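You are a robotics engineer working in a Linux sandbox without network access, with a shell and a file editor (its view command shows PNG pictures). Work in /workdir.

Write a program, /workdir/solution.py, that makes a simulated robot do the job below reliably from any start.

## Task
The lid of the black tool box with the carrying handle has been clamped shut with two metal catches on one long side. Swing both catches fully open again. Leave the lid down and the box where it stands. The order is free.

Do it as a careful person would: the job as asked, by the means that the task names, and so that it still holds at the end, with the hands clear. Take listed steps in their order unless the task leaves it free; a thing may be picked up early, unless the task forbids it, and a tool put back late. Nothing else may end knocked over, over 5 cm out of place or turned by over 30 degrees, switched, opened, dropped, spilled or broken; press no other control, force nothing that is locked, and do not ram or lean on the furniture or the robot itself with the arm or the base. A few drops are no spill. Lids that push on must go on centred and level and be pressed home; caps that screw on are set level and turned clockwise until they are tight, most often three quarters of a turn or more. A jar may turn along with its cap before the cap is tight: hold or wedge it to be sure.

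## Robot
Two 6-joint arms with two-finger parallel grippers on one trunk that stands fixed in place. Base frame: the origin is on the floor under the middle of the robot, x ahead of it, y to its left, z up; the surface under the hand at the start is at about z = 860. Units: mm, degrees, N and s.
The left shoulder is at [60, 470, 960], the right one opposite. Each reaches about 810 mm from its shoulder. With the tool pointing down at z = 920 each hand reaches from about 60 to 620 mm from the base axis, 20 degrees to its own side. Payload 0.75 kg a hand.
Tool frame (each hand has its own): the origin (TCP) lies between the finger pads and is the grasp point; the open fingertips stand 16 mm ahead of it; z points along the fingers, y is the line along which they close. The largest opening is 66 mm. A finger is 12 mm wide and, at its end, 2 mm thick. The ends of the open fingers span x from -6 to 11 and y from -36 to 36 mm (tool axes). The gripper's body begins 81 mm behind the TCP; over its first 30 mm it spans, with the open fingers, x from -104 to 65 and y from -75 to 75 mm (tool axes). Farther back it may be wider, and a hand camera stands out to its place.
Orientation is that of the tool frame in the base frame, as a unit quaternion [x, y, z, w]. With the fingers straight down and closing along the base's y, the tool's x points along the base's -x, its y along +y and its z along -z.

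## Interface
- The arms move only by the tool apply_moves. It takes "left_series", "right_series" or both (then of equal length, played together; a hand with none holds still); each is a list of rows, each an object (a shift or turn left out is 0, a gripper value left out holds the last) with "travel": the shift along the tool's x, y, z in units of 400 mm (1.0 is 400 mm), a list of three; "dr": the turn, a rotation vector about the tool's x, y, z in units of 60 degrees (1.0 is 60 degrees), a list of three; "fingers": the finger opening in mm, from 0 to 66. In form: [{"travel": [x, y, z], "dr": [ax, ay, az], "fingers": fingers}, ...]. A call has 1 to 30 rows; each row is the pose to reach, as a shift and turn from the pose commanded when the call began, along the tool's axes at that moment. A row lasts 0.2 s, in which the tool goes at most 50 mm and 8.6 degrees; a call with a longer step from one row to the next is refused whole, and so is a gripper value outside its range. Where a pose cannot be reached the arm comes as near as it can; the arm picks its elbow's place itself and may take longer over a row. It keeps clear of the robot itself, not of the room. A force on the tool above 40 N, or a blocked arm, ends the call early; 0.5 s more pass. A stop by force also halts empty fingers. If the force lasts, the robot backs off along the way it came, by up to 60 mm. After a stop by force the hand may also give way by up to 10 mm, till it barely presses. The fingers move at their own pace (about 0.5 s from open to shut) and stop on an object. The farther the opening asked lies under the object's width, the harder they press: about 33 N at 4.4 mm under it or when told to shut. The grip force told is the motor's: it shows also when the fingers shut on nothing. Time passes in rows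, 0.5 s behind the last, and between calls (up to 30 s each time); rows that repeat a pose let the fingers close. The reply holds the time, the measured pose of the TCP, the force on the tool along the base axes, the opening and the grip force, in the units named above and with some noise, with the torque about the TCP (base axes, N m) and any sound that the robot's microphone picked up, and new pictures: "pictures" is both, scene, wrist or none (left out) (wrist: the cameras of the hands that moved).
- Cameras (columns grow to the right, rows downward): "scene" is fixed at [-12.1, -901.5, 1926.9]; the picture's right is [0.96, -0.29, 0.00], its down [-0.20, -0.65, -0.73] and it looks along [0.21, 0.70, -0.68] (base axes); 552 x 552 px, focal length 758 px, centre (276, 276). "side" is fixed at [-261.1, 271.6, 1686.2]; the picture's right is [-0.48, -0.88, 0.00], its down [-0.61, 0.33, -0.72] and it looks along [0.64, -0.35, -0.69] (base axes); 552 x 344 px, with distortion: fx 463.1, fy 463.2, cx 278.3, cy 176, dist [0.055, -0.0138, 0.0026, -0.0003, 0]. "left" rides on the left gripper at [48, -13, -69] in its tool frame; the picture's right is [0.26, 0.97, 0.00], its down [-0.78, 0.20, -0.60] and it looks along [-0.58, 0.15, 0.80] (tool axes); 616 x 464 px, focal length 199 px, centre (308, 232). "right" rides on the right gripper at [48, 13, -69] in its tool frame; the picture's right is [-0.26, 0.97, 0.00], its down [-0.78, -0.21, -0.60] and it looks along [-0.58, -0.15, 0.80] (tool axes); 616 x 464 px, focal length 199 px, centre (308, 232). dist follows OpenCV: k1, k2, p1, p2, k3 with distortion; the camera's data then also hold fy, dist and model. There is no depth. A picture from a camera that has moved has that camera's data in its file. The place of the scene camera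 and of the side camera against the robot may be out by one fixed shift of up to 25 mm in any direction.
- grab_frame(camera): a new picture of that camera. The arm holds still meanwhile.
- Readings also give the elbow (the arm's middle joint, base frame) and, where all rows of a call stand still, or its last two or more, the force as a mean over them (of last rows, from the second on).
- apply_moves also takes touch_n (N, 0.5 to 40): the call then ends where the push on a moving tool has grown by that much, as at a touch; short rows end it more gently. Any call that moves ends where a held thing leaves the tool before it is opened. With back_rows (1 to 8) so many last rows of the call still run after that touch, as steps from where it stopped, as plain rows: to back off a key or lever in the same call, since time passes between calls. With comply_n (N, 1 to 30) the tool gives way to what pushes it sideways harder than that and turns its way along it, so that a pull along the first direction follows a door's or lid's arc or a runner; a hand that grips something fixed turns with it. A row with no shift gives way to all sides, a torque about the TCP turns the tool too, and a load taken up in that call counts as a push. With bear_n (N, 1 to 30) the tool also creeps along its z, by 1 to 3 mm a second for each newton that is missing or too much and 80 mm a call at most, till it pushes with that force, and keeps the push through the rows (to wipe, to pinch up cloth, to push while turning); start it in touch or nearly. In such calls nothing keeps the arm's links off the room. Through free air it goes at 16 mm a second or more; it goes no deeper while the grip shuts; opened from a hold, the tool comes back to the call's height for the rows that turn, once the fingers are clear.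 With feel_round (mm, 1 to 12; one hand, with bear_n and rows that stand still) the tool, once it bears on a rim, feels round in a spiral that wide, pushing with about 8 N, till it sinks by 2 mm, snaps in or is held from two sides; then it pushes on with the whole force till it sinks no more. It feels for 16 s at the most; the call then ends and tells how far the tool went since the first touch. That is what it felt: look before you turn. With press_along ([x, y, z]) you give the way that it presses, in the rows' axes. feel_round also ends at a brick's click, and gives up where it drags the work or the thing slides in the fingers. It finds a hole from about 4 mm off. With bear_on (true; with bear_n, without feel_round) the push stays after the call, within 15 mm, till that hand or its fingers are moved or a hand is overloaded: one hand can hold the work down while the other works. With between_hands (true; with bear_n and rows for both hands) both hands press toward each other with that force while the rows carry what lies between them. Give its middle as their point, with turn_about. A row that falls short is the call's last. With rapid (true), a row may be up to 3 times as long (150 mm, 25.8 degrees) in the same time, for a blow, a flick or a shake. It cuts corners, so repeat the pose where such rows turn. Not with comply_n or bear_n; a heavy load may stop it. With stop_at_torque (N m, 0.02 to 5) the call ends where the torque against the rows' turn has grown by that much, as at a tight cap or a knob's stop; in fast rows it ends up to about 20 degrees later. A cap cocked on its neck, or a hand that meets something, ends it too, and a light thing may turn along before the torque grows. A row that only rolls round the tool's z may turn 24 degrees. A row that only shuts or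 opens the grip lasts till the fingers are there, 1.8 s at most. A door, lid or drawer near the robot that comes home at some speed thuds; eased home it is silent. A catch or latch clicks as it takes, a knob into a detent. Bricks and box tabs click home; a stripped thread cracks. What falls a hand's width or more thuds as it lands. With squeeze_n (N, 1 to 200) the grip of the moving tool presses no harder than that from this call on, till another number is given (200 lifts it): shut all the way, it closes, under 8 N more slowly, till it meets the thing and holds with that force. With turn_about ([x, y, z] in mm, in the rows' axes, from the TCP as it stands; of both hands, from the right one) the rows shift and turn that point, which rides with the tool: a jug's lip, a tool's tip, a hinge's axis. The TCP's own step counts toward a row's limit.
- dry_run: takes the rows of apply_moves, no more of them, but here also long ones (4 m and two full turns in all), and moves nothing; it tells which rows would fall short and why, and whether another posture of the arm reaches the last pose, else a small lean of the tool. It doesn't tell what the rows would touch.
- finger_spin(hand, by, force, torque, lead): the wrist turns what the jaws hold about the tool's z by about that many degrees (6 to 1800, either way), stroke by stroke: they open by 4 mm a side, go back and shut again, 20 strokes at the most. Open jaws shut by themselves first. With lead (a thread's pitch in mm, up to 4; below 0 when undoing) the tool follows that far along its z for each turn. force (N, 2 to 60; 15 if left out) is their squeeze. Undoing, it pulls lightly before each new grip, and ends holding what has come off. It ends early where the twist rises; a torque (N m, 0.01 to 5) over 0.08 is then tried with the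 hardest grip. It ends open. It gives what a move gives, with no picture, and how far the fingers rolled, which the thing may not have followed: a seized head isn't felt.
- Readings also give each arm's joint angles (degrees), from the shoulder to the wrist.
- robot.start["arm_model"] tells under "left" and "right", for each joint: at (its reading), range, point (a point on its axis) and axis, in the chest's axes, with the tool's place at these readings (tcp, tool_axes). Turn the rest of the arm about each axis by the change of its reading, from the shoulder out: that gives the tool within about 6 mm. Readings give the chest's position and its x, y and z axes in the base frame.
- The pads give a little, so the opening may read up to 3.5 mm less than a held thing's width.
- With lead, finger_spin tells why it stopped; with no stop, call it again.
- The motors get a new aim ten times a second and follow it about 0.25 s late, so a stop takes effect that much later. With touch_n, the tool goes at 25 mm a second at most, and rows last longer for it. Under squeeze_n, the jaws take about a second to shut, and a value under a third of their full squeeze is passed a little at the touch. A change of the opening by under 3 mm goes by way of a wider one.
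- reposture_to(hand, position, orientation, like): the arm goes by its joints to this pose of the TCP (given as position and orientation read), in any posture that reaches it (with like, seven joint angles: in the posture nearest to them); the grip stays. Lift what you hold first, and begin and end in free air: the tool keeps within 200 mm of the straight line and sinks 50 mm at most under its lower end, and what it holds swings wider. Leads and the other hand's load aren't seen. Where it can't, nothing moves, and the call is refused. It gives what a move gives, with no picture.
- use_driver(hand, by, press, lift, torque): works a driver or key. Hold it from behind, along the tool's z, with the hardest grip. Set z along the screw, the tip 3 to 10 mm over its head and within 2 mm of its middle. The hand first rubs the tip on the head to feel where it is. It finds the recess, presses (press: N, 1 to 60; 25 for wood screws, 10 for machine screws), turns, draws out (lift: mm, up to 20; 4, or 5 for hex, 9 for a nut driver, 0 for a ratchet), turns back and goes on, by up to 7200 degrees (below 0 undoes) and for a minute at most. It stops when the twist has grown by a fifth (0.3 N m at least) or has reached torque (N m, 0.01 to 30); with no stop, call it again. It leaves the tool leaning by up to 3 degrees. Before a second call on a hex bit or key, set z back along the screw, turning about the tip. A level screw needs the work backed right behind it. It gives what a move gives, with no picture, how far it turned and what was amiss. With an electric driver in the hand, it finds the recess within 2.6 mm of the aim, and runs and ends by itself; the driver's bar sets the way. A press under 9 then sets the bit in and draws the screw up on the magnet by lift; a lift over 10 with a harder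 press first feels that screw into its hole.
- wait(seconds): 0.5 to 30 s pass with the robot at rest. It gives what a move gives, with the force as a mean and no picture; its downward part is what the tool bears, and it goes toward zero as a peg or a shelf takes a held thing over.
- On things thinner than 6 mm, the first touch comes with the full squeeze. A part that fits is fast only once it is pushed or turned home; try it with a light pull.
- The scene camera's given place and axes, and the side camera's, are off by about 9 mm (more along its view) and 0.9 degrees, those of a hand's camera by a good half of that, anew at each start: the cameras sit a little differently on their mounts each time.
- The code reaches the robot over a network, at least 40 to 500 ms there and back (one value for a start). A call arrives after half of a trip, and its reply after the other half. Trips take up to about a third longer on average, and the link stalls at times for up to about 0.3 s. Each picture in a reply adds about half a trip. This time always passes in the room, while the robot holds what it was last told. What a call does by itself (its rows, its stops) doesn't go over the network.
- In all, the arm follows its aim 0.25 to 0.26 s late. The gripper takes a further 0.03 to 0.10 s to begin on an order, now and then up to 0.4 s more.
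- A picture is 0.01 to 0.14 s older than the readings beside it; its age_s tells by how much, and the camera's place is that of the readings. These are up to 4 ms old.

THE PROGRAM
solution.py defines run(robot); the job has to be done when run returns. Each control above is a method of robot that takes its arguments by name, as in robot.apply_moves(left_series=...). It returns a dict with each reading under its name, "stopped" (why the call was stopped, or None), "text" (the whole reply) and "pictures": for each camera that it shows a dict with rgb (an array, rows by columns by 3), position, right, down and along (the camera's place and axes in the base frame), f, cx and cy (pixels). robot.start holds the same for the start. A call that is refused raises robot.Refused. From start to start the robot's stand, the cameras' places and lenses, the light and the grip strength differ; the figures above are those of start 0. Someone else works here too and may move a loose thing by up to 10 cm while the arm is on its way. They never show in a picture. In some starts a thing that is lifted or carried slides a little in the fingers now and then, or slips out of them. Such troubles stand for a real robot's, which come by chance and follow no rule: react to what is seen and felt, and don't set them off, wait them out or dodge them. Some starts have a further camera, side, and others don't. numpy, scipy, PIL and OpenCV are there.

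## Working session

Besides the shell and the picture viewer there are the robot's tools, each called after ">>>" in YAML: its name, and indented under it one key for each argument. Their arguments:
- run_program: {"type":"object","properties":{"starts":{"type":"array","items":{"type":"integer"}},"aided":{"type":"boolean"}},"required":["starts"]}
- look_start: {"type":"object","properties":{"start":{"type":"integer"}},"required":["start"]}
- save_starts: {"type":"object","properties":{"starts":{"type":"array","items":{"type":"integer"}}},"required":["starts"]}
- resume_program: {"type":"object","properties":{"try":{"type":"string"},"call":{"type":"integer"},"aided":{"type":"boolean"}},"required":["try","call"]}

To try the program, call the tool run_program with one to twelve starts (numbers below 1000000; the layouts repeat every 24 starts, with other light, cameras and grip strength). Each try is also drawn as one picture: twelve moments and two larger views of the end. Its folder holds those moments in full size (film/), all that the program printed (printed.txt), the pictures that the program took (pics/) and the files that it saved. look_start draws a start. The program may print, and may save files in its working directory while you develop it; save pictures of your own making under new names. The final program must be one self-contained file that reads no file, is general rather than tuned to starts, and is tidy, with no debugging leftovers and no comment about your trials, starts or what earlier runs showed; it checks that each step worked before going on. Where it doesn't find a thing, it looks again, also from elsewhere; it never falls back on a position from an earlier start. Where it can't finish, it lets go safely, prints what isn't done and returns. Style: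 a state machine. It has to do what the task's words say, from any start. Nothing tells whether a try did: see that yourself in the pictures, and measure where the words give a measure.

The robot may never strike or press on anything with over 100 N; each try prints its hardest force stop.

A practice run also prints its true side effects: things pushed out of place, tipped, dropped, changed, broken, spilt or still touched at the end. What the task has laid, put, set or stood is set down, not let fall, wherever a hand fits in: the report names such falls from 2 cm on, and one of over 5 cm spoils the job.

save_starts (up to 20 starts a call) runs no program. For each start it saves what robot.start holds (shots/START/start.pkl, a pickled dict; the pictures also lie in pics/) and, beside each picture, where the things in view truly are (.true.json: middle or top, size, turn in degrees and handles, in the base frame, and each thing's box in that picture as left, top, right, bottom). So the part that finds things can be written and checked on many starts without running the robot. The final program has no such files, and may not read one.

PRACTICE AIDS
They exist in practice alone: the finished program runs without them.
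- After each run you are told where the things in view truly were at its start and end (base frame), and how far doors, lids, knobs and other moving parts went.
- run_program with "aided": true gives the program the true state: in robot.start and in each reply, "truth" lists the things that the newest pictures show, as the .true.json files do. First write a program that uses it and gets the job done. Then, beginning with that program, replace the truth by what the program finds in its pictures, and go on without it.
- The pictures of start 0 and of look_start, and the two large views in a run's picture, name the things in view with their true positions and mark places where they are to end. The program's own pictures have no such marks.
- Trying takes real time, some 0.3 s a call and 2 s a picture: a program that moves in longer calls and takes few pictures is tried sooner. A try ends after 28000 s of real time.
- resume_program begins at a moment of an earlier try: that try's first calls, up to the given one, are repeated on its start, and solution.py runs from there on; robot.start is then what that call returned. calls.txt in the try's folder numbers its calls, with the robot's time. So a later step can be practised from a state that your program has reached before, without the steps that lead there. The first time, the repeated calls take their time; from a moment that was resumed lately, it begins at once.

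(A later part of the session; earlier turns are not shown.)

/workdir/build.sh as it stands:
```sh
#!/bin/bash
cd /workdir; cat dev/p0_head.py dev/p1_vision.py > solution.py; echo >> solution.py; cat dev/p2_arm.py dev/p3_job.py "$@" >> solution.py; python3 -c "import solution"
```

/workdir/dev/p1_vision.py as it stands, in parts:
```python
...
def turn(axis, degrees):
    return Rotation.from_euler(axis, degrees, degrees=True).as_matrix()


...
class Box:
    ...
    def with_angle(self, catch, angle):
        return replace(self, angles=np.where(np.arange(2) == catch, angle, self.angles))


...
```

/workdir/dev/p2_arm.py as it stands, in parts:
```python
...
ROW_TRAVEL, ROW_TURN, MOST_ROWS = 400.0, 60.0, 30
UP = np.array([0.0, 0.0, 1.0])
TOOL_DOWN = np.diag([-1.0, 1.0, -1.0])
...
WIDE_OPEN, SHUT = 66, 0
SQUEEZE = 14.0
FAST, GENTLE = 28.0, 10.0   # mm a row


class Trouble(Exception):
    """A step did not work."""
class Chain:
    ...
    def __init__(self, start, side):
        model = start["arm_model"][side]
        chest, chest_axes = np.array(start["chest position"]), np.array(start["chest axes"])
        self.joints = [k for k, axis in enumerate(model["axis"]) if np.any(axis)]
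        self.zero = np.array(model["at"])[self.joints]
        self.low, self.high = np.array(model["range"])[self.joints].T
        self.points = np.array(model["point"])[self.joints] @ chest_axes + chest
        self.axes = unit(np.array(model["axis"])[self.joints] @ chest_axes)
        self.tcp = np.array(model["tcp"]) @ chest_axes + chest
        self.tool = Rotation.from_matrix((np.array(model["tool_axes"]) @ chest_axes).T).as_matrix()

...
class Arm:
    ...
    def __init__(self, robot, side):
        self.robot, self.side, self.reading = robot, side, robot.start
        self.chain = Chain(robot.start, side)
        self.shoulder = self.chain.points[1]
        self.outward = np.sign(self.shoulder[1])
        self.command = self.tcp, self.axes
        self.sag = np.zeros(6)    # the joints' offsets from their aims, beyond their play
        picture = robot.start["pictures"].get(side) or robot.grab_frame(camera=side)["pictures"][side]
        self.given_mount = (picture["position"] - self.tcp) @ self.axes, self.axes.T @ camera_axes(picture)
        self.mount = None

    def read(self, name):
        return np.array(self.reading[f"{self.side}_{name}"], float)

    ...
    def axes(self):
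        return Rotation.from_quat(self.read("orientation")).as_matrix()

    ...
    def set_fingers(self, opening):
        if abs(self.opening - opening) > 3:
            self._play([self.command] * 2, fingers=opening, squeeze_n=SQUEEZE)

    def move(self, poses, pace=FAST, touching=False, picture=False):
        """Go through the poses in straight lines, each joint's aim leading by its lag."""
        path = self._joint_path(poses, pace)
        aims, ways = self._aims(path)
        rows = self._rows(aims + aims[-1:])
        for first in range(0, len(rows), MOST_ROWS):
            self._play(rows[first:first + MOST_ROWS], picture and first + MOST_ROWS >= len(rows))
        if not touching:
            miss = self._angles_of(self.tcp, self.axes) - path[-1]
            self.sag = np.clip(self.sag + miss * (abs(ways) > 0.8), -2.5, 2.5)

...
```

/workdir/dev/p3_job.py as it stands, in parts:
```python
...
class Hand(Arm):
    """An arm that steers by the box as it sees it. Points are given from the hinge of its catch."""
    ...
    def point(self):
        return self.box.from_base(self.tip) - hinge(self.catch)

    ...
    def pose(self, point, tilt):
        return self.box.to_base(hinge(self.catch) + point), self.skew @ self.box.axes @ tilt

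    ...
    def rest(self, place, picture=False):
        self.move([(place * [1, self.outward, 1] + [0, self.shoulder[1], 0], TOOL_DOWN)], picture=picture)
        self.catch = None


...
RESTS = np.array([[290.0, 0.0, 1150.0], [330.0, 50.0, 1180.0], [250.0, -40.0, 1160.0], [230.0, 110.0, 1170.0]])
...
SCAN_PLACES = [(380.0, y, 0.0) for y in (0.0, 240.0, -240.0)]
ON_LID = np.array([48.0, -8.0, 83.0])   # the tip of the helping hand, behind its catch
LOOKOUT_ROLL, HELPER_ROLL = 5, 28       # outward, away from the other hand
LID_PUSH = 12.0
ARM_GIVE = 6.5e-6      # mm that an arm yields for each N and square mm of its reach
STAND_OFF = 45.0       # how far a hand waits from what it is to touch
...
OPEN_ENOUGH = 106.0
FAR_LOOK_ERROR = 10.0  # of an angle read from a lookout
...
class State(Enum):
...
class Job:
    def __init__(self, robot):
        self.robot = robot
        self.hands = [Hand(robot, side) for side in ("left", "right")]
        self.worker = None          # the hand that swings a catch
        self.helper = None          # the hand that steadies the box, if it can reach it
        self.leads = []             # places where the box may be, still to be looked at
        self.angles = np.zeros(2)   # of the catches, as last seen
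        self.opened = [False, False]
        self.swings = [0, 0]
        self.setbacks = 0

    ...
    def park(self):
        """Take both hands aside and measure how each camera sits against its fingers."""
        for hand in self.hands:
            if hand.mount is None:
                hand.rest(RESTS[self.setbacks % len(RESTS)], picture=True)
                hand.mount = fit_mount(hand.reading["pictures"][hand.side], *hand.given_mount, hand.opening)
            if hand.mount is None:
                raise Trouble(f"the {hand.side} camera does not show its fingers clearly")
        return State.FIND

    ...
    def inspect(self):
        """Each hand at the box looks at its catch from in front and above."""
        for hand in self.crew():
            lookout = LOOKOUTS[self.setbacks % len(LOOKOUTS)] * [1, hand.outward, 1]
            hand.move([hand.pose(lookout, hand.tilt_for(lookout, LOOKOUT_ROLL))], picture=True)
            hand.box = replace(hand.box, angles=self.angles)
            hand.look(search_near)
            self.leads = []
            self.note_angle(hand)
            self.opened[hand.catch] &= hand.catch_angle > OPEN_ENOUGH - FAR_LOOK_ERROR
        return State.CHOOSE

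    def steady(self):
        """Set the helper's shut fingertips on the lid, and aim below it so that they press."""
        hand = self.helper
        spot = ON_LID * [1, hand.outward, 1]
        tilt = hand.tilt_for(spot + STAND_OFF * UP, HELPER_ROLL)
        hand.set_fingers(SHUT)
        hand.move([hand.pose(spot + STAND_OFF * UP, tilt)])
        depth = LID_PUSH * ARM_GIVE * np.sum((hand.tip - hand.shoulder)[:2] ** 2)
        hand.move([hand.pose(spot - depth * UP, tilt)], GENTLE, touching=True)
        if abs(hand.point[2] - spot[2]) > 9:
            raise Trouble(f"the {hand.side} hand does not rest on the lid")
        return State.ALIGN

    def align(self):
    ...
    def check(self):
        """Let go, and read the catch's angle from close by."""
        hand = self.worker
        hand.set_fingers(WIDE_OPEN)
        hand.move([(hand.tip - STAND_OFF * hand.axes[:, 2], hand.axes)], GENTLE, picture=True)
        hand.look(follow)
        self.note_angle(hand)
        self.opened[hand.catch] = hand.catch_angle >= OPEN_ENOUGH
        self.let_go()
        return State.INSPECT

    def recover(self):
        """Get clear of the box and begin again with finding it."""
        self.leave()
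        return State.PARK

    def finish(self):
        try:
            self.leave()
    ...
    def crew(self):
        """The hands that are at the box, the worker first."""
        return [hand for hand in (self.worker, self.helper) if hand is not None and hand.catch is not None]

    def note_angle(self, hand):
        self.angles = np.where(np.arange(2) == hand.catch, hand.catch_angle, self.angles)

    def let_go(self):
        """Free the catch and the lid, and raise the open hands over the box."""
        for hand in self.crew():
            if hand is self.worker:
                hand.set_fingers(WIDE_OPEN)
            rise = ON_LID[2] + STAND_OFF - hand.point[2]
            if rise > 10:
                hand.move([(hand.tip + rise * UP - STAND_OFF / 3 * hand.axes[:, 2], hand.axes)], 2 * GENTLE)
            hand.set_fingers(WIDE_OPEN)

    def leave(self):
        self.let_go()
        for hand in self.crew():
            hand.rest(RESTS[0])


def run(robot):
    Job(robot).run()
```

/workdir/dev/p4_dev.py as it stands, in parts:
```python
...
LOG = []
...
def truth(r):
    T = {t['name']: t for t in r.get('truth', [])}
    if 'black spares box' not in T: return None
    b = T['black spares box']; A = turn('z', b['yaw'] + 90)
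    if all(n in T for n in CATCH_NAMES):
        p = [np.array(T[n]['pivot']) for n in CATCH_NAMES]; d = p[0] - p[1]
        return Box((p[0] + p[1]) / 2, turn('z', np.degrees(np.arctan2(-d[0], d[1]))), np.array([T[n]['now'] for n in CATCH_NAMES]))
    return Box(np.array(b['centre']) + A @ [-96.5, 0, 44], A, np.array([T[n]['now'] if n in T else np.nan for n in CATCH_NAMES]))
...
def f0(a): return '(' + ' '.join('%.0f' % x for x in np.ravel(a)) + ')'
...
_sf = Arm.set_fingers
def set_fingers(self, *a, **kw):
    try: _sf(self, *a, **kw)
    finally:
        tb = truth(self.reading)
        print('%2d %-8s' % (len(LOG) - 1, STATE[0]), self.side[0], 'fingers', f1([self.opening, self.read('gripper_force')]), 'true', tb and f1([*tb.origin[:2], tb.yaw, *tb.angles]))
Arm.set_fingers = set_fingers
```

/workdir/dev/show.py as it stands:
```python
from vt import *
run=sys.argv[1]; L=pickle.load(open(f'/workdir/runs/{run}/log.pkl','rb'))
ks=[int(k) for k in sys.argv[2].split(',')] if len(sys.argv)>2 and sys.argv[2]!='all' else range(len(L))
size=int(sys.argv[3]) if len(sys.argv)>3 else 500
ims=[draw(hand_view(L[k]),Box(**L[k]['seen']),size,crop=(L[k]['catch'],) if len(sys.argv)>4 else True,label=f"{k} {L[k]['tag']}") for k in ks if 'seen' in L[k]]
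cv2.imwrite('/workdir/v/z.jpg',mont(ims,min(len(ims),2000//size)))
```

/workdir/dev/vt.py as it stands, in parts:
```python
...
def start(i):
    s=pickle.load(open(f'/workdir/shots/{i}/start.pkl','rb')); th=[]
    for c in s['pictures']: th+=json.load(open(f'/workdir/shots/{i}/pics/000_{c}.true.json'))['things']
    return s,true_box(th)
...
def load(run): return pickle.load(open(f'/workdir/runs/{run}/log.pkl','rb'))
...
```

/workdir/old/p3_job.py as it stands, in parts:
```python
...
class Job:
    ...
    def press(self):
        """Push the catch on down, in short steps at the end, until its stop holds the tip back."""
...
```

View /workdir/runs/016_start8/film.png

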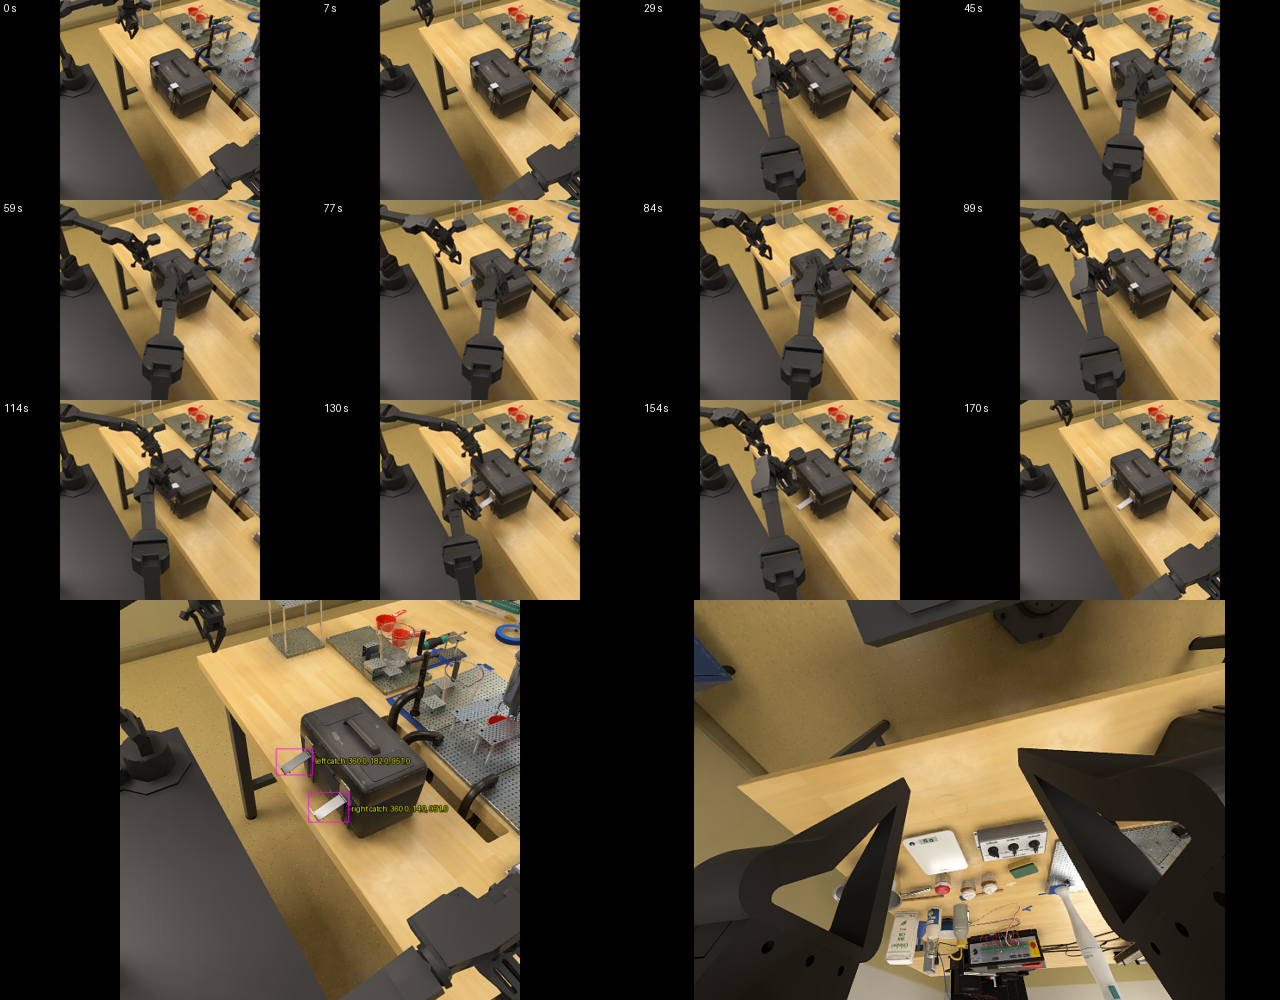

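```bash
cd /workdir && grep -h "steady .* err" runs/016*/out.txt; cd dev && python3 show.py 016_start8 all 400; ls ../runs/016_start8/film
```

```text
 9 steady   r err (1.4 1.0 2.8) F (-12 -18 -8) grip 0.0 elb 55 z 130.8 true (353.0 100.0 -0.0 -0.0 -0.0)
10 steady   r err (2.2 -0.4 31.7) F (3 8 29) grip 0.0 elb 70 z 87.0 true (355.0 101.0 -0.0 -0.0 -0.0)
24 steady   l err (1.5 0.3 2.6) F (-10 6 -6) grip 0.0 elb 100 z 130.6 true (355.0 102.0 -0.0 110.0 -0.0)
25 steady   l err (2.7 -1.1 18.8) F (2 2 25) grip 0.0 elb 109 z 85.9 true (357.0 100.0 -0.0 110.0 -0.0)
 8 steady   r err (0.5 -0.3 0.3) F (-16 -19 -8) grip 0.0 elb 57 z 128.3 true (403.0 100.0 -0.0 -0.0 -0.0)
 9 steady   r err (3.5 1.9 31.1) F (7 11 22) grip 0.0 elb 71 z 83.5 true (404.0 100.0 -0.0 -0.0 -0.0)
23 steady   l err (2.6 2.0 3.4) F (-14 7 -6) grip 0.0 elb 90 z 131.4 true (403.5 100.0 -0.3 110.0 -0.0)
24 steady   l err (4.2 -0.1 26.0) F (4 0 30) grip 0.0 elb 100 z 90.8 true (405.0 98.0 -0.0 110.0 -0.0)
 8 steady   r err (2.8 0.9 -1.5) F (-2 -1 2) grip 0.6 elb 60 z 126.5 true (403.0 50.0 -0.0 -0.0 -0.0)
 9 steady   r err (0.7 -1.5 31.7) F (5 3 28) grip 0.0 elb 73 z 87.4 true (404.0 51.0 -0.0 -0.0 -0.0)
23 steady   l err (0.7 0.2 0.0) F (-11 8 -4) grip 0.0 elb 83 z 128.0 true (404.5 53.0 -0.3 110.0 -0.0)
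24 steady   l err (0.9 -1.1 20.1) F (2 -2 24) grip 0.0 elb 94 z 81.9 true (405.0 52.0 -0.0 110.0 -0.0)
00_0s.png
01_7s.png
02_29s.png
03_45s.png
04_59s.png
05_77s.png
06_84s.png
07_99s.png
08_114s.png
09_130s.png
10_154s.png
11_170s.png
```

View /workdir/v/z.jpg

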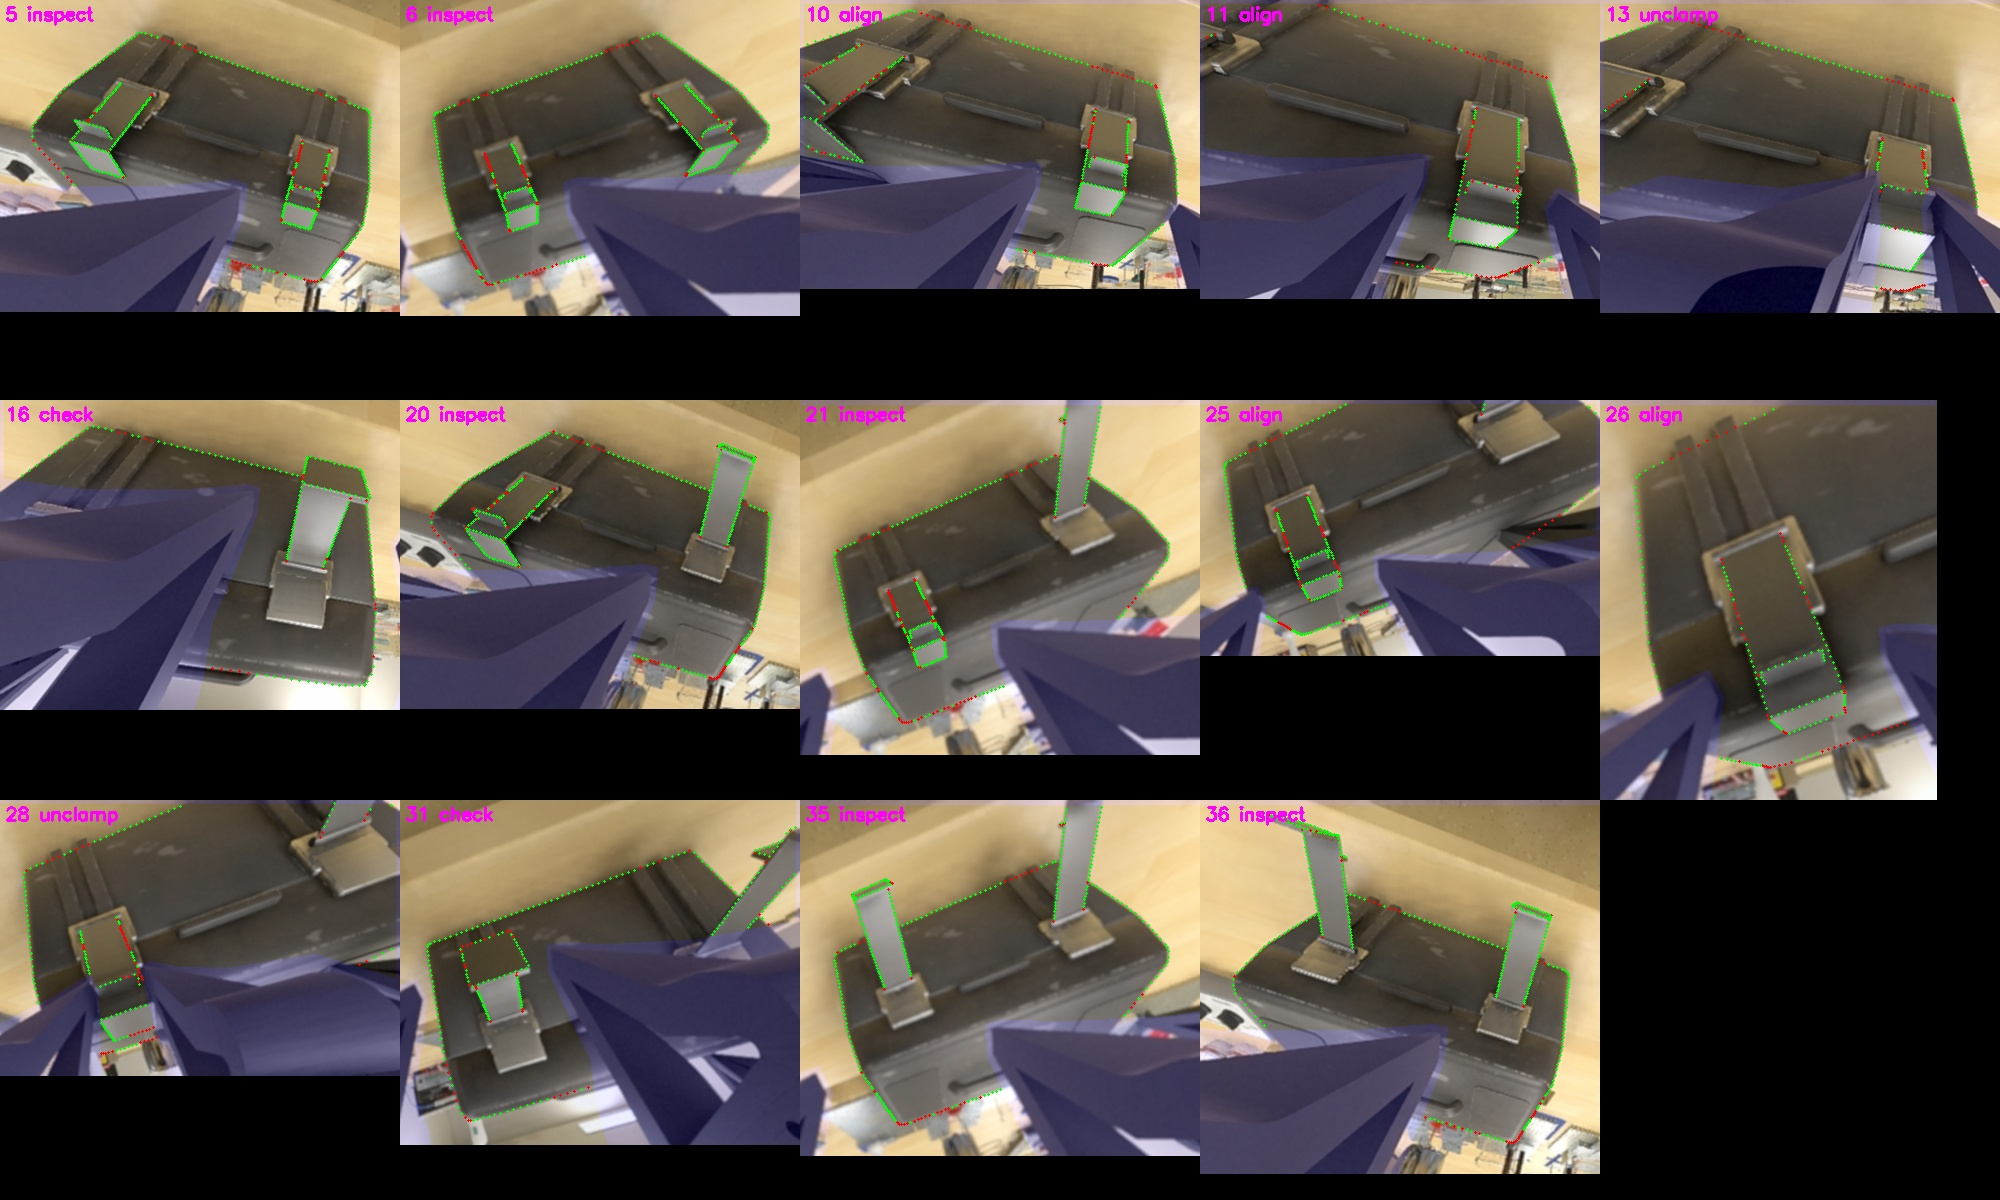

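```bash
cd /workdir && python3 - <<'E'
def sub(path, a, b):
    s=open(path).read(); assert a in s, (path,a); open(path,'w').write(s.replace(a,b))
A='dev/p2_arm.py'; J='dev/p3_job.py'
sub(A,'''        self.command = self.tcp, self.axes
        self.sag''','''        self.partner = None       # the other arm
        self.command = self.tcp, self.axes
        self.sag''')
sub(A,'''SQUEEZE = 14.0
''','''SQUEEZE = 14.0
PALM = np.array([0.0, 0.0, -100.0])   # the middle of the gripper's body
PALMS_APART = 170.0
''')
sub(A,'''        for first in range(0, len(rows), MOST_ROWS):''','''        other_palm = self.partner.tcp + self.partner.axes @ PALM
        gaps = [np.linalg.norm(place + axes @ PALM - other_palm) for place, axes in rows]
        if min(gaps) < min(PALMS_APART, gaps[0] - 15):
            raise Trouble("the hands would come too near to each other")
        for first in range(0, len(rows), MOST_ROWS):''')
sub(J,'''        self.worker = None  ''','''        self.hands[0].partner, self.hands[1].partner = self.hands[::-1]
        self.worker = None  ''')
sub(J,'''                hand.rest(RESTS[self.setbacks''','''                hand.set_fingers(WIDE_OPEN)
                hand.rest(RESTS[self.setbacks''')
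sub(J,'''            self.leads = []
            self.note_angle(hand)
            self.opened[hand.catch] &= hand.catch_angle > OPEN_ENOUGH - FAR_LOOK_ERROR
''','''            self.note_angle(hand)
            self.opened[hand.catch] &= hand.catch_angle > OPEN_ENOUGH - FAR_LOOK_ERROR
            if np.linalg.norm(hand.point - lookout) > 55:
                self.leads = [(*hand.box.origin[:2], hand.box.yaw)]
                raise Trouble("the box stands elsewhere")
        self.leads = []
''')
sub(J,'''        depth = LID_PUSH * ARM_GIVE * np.sum((hand.tip - hand.shoulder)[:2] ** 2)
        hand.move([hand.pose(spot - depth * UP, tilt)], GENTLE, touching=True)
        if abs(hand.point[2] - spot[2]) > 9:
            raise Trouble(f"the {hand.side} hand does not rest on the lid")
        return State.ALIGN
''','''        push = LID_PUSH + MORE_PUSH * self.swings[self.worker.catch]
        top = spot
        for depth in (LID_DOUBT, push * ARM_GIVE * np.sum((hand.tip - hand.shoulder)[:2] ** 2)):
            aim = top - depth * UP
            hand.move([hand.pose(aim, tilt)], GENTLE, touching=True)
            top = np.r_[spot[:2], hand.point[2]]
            if abs(top[2] - spot[2]) > LID_DOUBT:
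                raise Trouble(f"the {hand.side} hand does not rest on the lid")
        return State.ALIGN
''')
sub(J,'''            aim = top - depth * UP
            hand.move([hand.pose(aim, tilt)]''','''            hand.move([hand.pose(top - depth * UP, tilt)]''')
sub(J,'''"""Set the helper's shut fingertips on the lid, and aim below it so that they press."""''','''"""Feel for the lid with the helper's shut fingertips, then aim below it so that they press."""''')
sub(J,'''LID_PUSH = 12.0
''','''LID_DOUBT = 14.0       # how far the lid may be felt from where it was seen
LID_PUSH = 12.0
MORE_PUSH = 3.0        # for each further swing of the same catch
''')
sub(J,'ON_LID = np.array([48.0, -8.0, 83.0])','ON_LID = np.array([50.0, -8.0, 84.0])')
sub(J,'''        self.let_go()
        return State.INSPECT''','''        for hand in self.crew():
            self.let_go(hand)
        return State.INSPECT''')
sub(J,'''        self.leave()
        return State.PARK''','''        for hand in self.crew():
            self.let_go(hand)
            hand.rest(RESTS[0])
        return State.PARK''')
sub(J,'''        try:
            self.leave()
        except Trouble as trouble:
            print(f"NOT DONE: the hands are not aside: {trouble}")
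''','''        """Take the hands aside and report."""
        for hand in self.crew():
            try:
                self.let_go(hand)
                hand.rest(RESTS[0])
            except Trouble as trouble:
                print(f"NOT DONE: the {hand.side} hand is not aside: {trouble}")
''')
s=open(J).read(); i=s.index('    def let_go(self):'); j=s.index('def run(robot)')
s=s[:i]+'''    def let_go(self, hand):
        """Free the catch or the lid, and raise the open hand over the box."""
        if hand is self.worker:
            hand.set_fingers(WIDE_OPEN)
        rise = ON_LID[2] + STAND_OFF - hand.point[2]
        if rise > 10:
            hand.move([(hand.tip + rise * UP - STAND_OFF / 3 * hand.axes[:, 2], hand.axes)], 2 * GENTLE)
        hand.set_fingers(WIDE_OPEN)


'''+s[j:]
open(J,'w').write(s)
sub('dev/p4_dev.py','''    try: _sf(self, *a, **kw)
    finally:
        tb = truth(self.reading)
        print(''','''    n = len(LOG)
    try: _sf(self, *a, **kw)
    finally:
        tb = truth(self.reading)
        if len(LOG) > n: print(''')
import pickle
K={i:tuple(round(float(x)) for x in pickle.load(open(f'shots/{i}/start.pkl','rb'))['pictures']['scene']['position']) for i in range(24)}
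open('dev/p5_keys.py','w').write('\nKEYS = %r\n'%K)
E
cat > dev/p5_faults.py <<'E'
FAULT = [None]; COUNT = {}
def nth(name):
    COUNT[name] = COUNT.get(name, 0) + 1; return COUNT[name]
_fm2 = fit_mount
def fit_mount(*a):
    m = _fm2(*a); n = nth('mount')
    return None if FAULT[0] == 3 and n in (1,) else m
_st = search_table
def search_table(*a):
    b = _st(*a); print('  table', f0(b.origin), '%.0f' % b.evidence)
    return replace(b, evidence=0) if FAULT[0] == 3 else b
_sd = Job.steady
def steady(self):
    d = {(7, 1): [-70, 60, 0], (7, 2): [35, 50, 0], (7, 4): [14, -14, 0]}.get((FAULT[0], nth('steady')))
    if d:
        print('FAULT shift', d)
        for h in self.hands: h.box = replace(h.box, origin=h.box.origin + d)
    return _sd(self)
Job.steady = steady
_et = Hand.easy_tilt
Hand.easy_tilt = lambda self, *a, **k: None if FAULT[0] == 8 and self.side == 'right' else _et(self, *a, **k)
_al = Job.align
def align(self):
    if FAULT[0] == 10 and nth('align') == 1:
        print('FAULT force stop'); h = self.worker; t = turn('x', -20) @ turn('y', -25) @ TOOL_DOWN
        h.move([h.pose(np.array([60, 20, 130.]), t)]); h.move([h.pose(np.array([60, 20, 20.]), t)], 5, touching=True)
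    return _al(self)
Job.align = align
_tc = Hand.turn_catch
def turn_catch(self, angle, **o):
    n = nth('turn')
    if (FAULT[0], n) == (10, 2): return _tc(self, 50, **o), setattr(self, 'box', self.box.with_angle(self.catch, 110))
    if (FAULT[0], n) == (10, 3): return _tc(self, 99, **o)
    if (FAULT[0], n) == (11, 2): _tc(self, 70, **o); print('FAULT slip'); self.box = self.box.with_angle(self.catch, 110); return self.move([(self.tip - 45 * self.axes[:, 2], self.axes)], 10, touching=True)
    _tc(self, angle, **o)
    if (FAULT[0], n) in ((10, 6), (11, 4)): raise Trouble('FAULT after turn')
Hand.turn_catch = turn_catch
_ck = Job.check
def check(self):
    if (FAULT[0], nth('check')) == (3, 1): raise Trouble('FAULT check')
    return _ck(self)
Job.check = check
_run2 = run
def run(robot):
    FAULT[0] = {v: k for k, v in KEYS.items()}.get(tuple(round(float(x)) for x in robot.start['pictures']['scene']['position']))
    _run2(robot)
E
./build.sh dev/p4_dev.py dev/p5_keys.py dev/p5_faults.py
```

```text
(no output)
```

>>> run_program:
  starts: [3,7,8,10,11]
  aided: true

```text
start 3: the program ran to its end; ended at 268 s after 66 calls; force stops 0; side effects: none; picture: runs/017_start3/film.png
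truly, at the start (base frame, mm): left catch middle [356.0, 184.0, 1012.0], turned to -0.0 degrees (shut 0.0, open 110.0); right catch middle [356.0, 16.0, 1012.0], turned to -0.0 degrees (shut 0.0, open 110.0); black spares box lid middle [449.0, 100.0, 1026.0], turned to -0.0 degrees (shut 0.0, open 105.0); black spares box middle [450.0, 100.0, 921.0], turned -90.0 degrees; belt speed switch middle [647.0, -451.0, 920.0], turned to -45.0 degrees (shut -45.0, open 45.0); lower belt switch middle [647.0, -390.0, 920.0], turned to 0.0 degrees (shut -50.0, open 50.0); upright clamp handle middle [757.0, 269.0, 1062.0], slid to 0.0 (shut 0.0, open -43.0); upper belt switch middle [647.0, -329.0, 920.0], turned to 0.0 degrees (shut -50.0, open 50.0)
truly, at the end (base frame, mm): left catch middle [309.0, 185.0, 951.0], turned to 110.0 degrees (shut 0.0, open 110.0); right catch middle [309.0, 17.0, 951.0], turned to 110.0 degrees (shut 0.0, open 110.0); black spares box lid middle [450.0, 102.0, 1026.0], turned to -0.0 degrees (shut 0.0, open 105.0); belt speed switch middle [647.0, -451.0, 920.0], turned to -45.0 degrees (shut -45.0, open 45.0); lower belt switch middle [647.0, -390.0, 920.0], turned to 0.0 degrees (shut -50.0, open 50.0)
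truly, parts that move: left catch turns from 0 (shut) to 110 (open) degrees: -0 at the start, -0 to 110 on the way, 110 at the end; right catch turns from 0 (shut) to 110 (open) degrees: -0 at the start, -0 to 110 on the way, 110 at the end; black spares box lid turns from 0 (shut) to 105 (open) degrees: -0 at the start, -0 to -0 on the way, -0 at the end; belt speed switch turns from -45 (shut) to 45 (open) degrees: -45 at the start, -45 to -45 on the way, -45 at the end; lower belt switch turns from -50 (shut) to 50 (open) degrees: 0 at the start, 0 to 0 on the way, 0 at the end; upright clamp handle slides from 0 (shut) to -43 (open) mm: 0 at the start, 0 to 0 on the way, 0 at the end; upper belt switch turns from -50 (shut) to 50 (open) degrees: 0 at the start, 0 to 0 on the way, 0 at the end; kitchen scale tare button slides from 0 (shut) to 2 (open) mm: -0 at the start, -0 to -0 on the way, -0 at the end
PARK: the left camera does not show its fingers clearly
INSPECT: the box stands elsewhere
CHECK: FAULT check
INSPECT: the box stands elsewhere

start 7: the program ran to its end; ended at 268 s after 67 calls; force stops 0; side effects: none; picture: runs/017_start7/film.png
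truly, at the start (base frame, mm): left catch middle [406.0, 134.0, 1012.0], turned to -0.0 degrees (shut 0.0, open 110.0); right catch middle [406.0, -34.0, 1012.0], turned to -0.0 degrees (shut 0.0, open 110.0); black spares box lid middle [499.0, 50.0, 1026.0], turned to -0.0 degrees (shut 0.0, open 105.0); black spares box middle [500.0, 50.0, 921.0], turned -90.0 degrees
truly, at the end (base frame, mm): left catch middle [361.0, 135.0, 951.0], turned to 110.0 degrees (shut 0.0, open 110.0); right catch middle [362.0, -33.0, 951.0], turned to 110.0 degrees (shut 0.0, open 110.0)
truly, parts that move: left catch turns from 0 (shut) to 110 (open) degrees: -0 at the start, -0 to 110 on the way, 110 at the end; right catch turns from 0 (shut) to 110 (open) degrees: -0 at the start, -0 to 110 on the way, 110 at the end; black spares box lid turns from 0 (shut) to 105 (open) degrees: -0 at the start, -0 to -0 on the way, -0 at the end; upright clamp handle slides from 0 (shut) to -43 (open) mm: 0 at the start, 0 to 0 on the way, 0 at the end; upright clamp screw turns from 0 (shut) to 3700 (open) degrees: 7.3 at the start, 7.3 to 7.3 on the way, 7.3 at the end; upright clamp pad slides from -58 (shut) to 42 (open) mm: 0.1 at the start, 0.1 to 0.1 on the way, 0.1 at the end
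FAULT shift [-70, 60, 0]
STEADY: the right hand does not rest on the lid
FAULT shift [35, 50, 0]
ALIGN: the left catch is not where it was expected
FAULT shift [14, -14, 0]

start 8: the program ran to its end; ended at 305 s after 75 calls; force stops 0; side effects: none; picture: runs/017_start8/film.png
truly, at the start (base frame, mm): left catch middle [406.0, 184.0, 1012.0], turned to -0.0 degrees (shut 0.0, open 110.0); right catch middle [406.0, 16.0, 1012.0], turned to -0.0 degrees (shut 0.0, open 110.0); black spares box lid middle [499.0, 100.0, 1026.0], turned to -0.0 degrees (shut 0.0, open 105.0); black spares box middle [500.0, 100.0, 921.0], turned -90.0 degrees
truly, at the end (base frame, mm): left catch middle [352.0, 180.0, 951.0], turned to 110.0 degrees (shut 0.0, open 110.0); right catch middle [385.0, 8.0, 1012.0], turned to -0.0 degrees (shut 0.0, open 110.0)
truly, parts that move: left catch turns from 0 (shut) to 110 (open) degrees: -0 at the start, -0 to 110 on the way, 110 at the end; right catch turns from 0 (shut) to 110 (open) degrees: -0 at the start, -0 to 0.9 on the way, -0 at the end; black spares box lid turns from 0 (shut) to 105 (open) degrees: -0 at the start, -0 to -0 on the way, -0 at the end; upright clamp handle slides from 0 (shut) to -43 (open) mm: 0 at the start, 0 to 0 on the way, 0 at the end; upright clamp screw turns from 0 (shut) to 3700 (open) degrees: 7.3 at the start, 7.3 to 7.3 on the way, 7.3 at the end
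UNCLAMP: the right catch did not give
UNCLAMP: the right catch did not give
UNCLAMP: the right catch did not give
UNCLAMP: the right catch did not give
UNCLAMP: the right catch did not give
NOT DONE: the right catch was not seen fully open.

start 10: the program ran to its end; ended at 425 s after 112 calls; force stops 2, the hardest at 40 N; side effects: none; picture: runs/017_start10/film.png
truly, at the start (base frame, mm): left catch middle [406.0, 184.0, 1012.0], turned to -0.0 degrees (shut 0.0, open 110.0); right catch middle [406.0, 16.0, 1012.0], turned to -0.0 degrees (shut 0.0, open 110.0); black spares box lid middle [499.0, 100.0, 1026.0], turned to -0.0 degrees (shut 0.0, open 105.0); black spares box middle [500.0, 100.0, 921.0], turned -90.0 degrees
truly, at the end (base frame, mm): left catch middle [349.0, 156.0, 951.0], turned to 110.0 degrees (shut 0.0, open 110.0); right catch middle [350.0, -12.0, 951.0], turned to 110.0 degrees (shut 0.0, open 110.0)
truly, parts that move: left catch turns from 0 (shut) to 110 (open) degrees: -0 at the start, -0 to 110 on the way, 110 at the end; right catch turns from 0 (shut) to 110 (open) degrees: -0 at the start, -0 to 110 on the way, 110 at the end; black spares box lid turns from 0 (shut) to 105 (open) degrees: -0 at the start, -0 to -0 on the way, -0 at the end; upright clamp handle slides from 0 (shut) to -43 (open) mm: 0 at the start, 0 to 0 on the way, 0 at the end; upright clamp screw turns from 0 (shut) to 3700 (open) degrees: 7.3 at the start, 7.3 to 7.3 on the way, 7.3 at the end; upper belt switch turns from -50 (shut) to 50 (open) degrees: 0 at the start, 0 to 0 on the way, 0 at the end; upright clamp pad slides from -58 (shut) to 42 (open) mm: 0.1 at the start, 0.1 to 0.1 on the way, 0.1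 at the end
FAULT force stop
ALIGN: the left hand stopped: stopped in row 16 (left hand): the force on the tool passed its limit at 40 N (the readings are from after the stop); the commanded pose is now the measured one
STEADY: the right hand stopped: short of its aim
STEADY: the right hand stopped: stopped in row 8 (right hand): the force on the tool passed its limit at 40 N (the readings are from after the stop); the commanded pose is now the measured one
SWING: FAULT after turn

start 11: the program ran to its end; ended at 300 s after 77 calls; force stops 0; side effects: none; picture: runs/017_start11/film.png
truly, at the start (base frame, mm): left catch middle [406.0, 134.0, 1012.0], turned to -0.0 degrees (shut 0.0, open 110.0); right catch middle [406.0, -34.0, 1012.0], turned to -0.0 degrees (shut 0.0, open 110.0); black spares box lid middle [499.0, 50.0, 1026.0], turned to -0.0 degrees (shut 0.0, open 105.0); black spares box middle [500.0, 50.0, 921.0], turned -90.0 degrees
truly, at the end (base frame, mm): left catch middle [340.0, 132.0, 951.0], turned to 110.0 degrees (shut 0.0, open 110.0); right catch middle [356.0, -36.0, 951.0], turned to 110.0 degrees (shut 0.0, open 110.0)
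truly, parts that move: left catch turns from 0 (shut) to 110 (open) degrees: -0 at the start, -0 to 110 on the way, 110 at the end; right catch turns from 0 (shut) to 110 (open) degrees: -0 at the start, -0 to 110 on the way, 110 at the end; black spares box lid turns from 0 (shut) to 105 (open) degrees: -0 at the start, -0 to -0 on the way, -0 at the end; upright clamp handle slides from 0 (shut) to -43 (open) mm: 0 at the start, 0 to 0 on the way, 0 at the end; upper belt switch turns from -50 (shut) to 50 (open) degrees: 0 at the start, 0 to 0 on the way, 0 at the end; upright clamp screw turns from 0 (shut) to 3700 (open) degrees: 7.3 at the start, 7.3 to 7.3 on the way, 7.3 at the end
FAULT slip
CHECK: the left catch is not where it was expected
UNCLAMP: FAULT after turn
```

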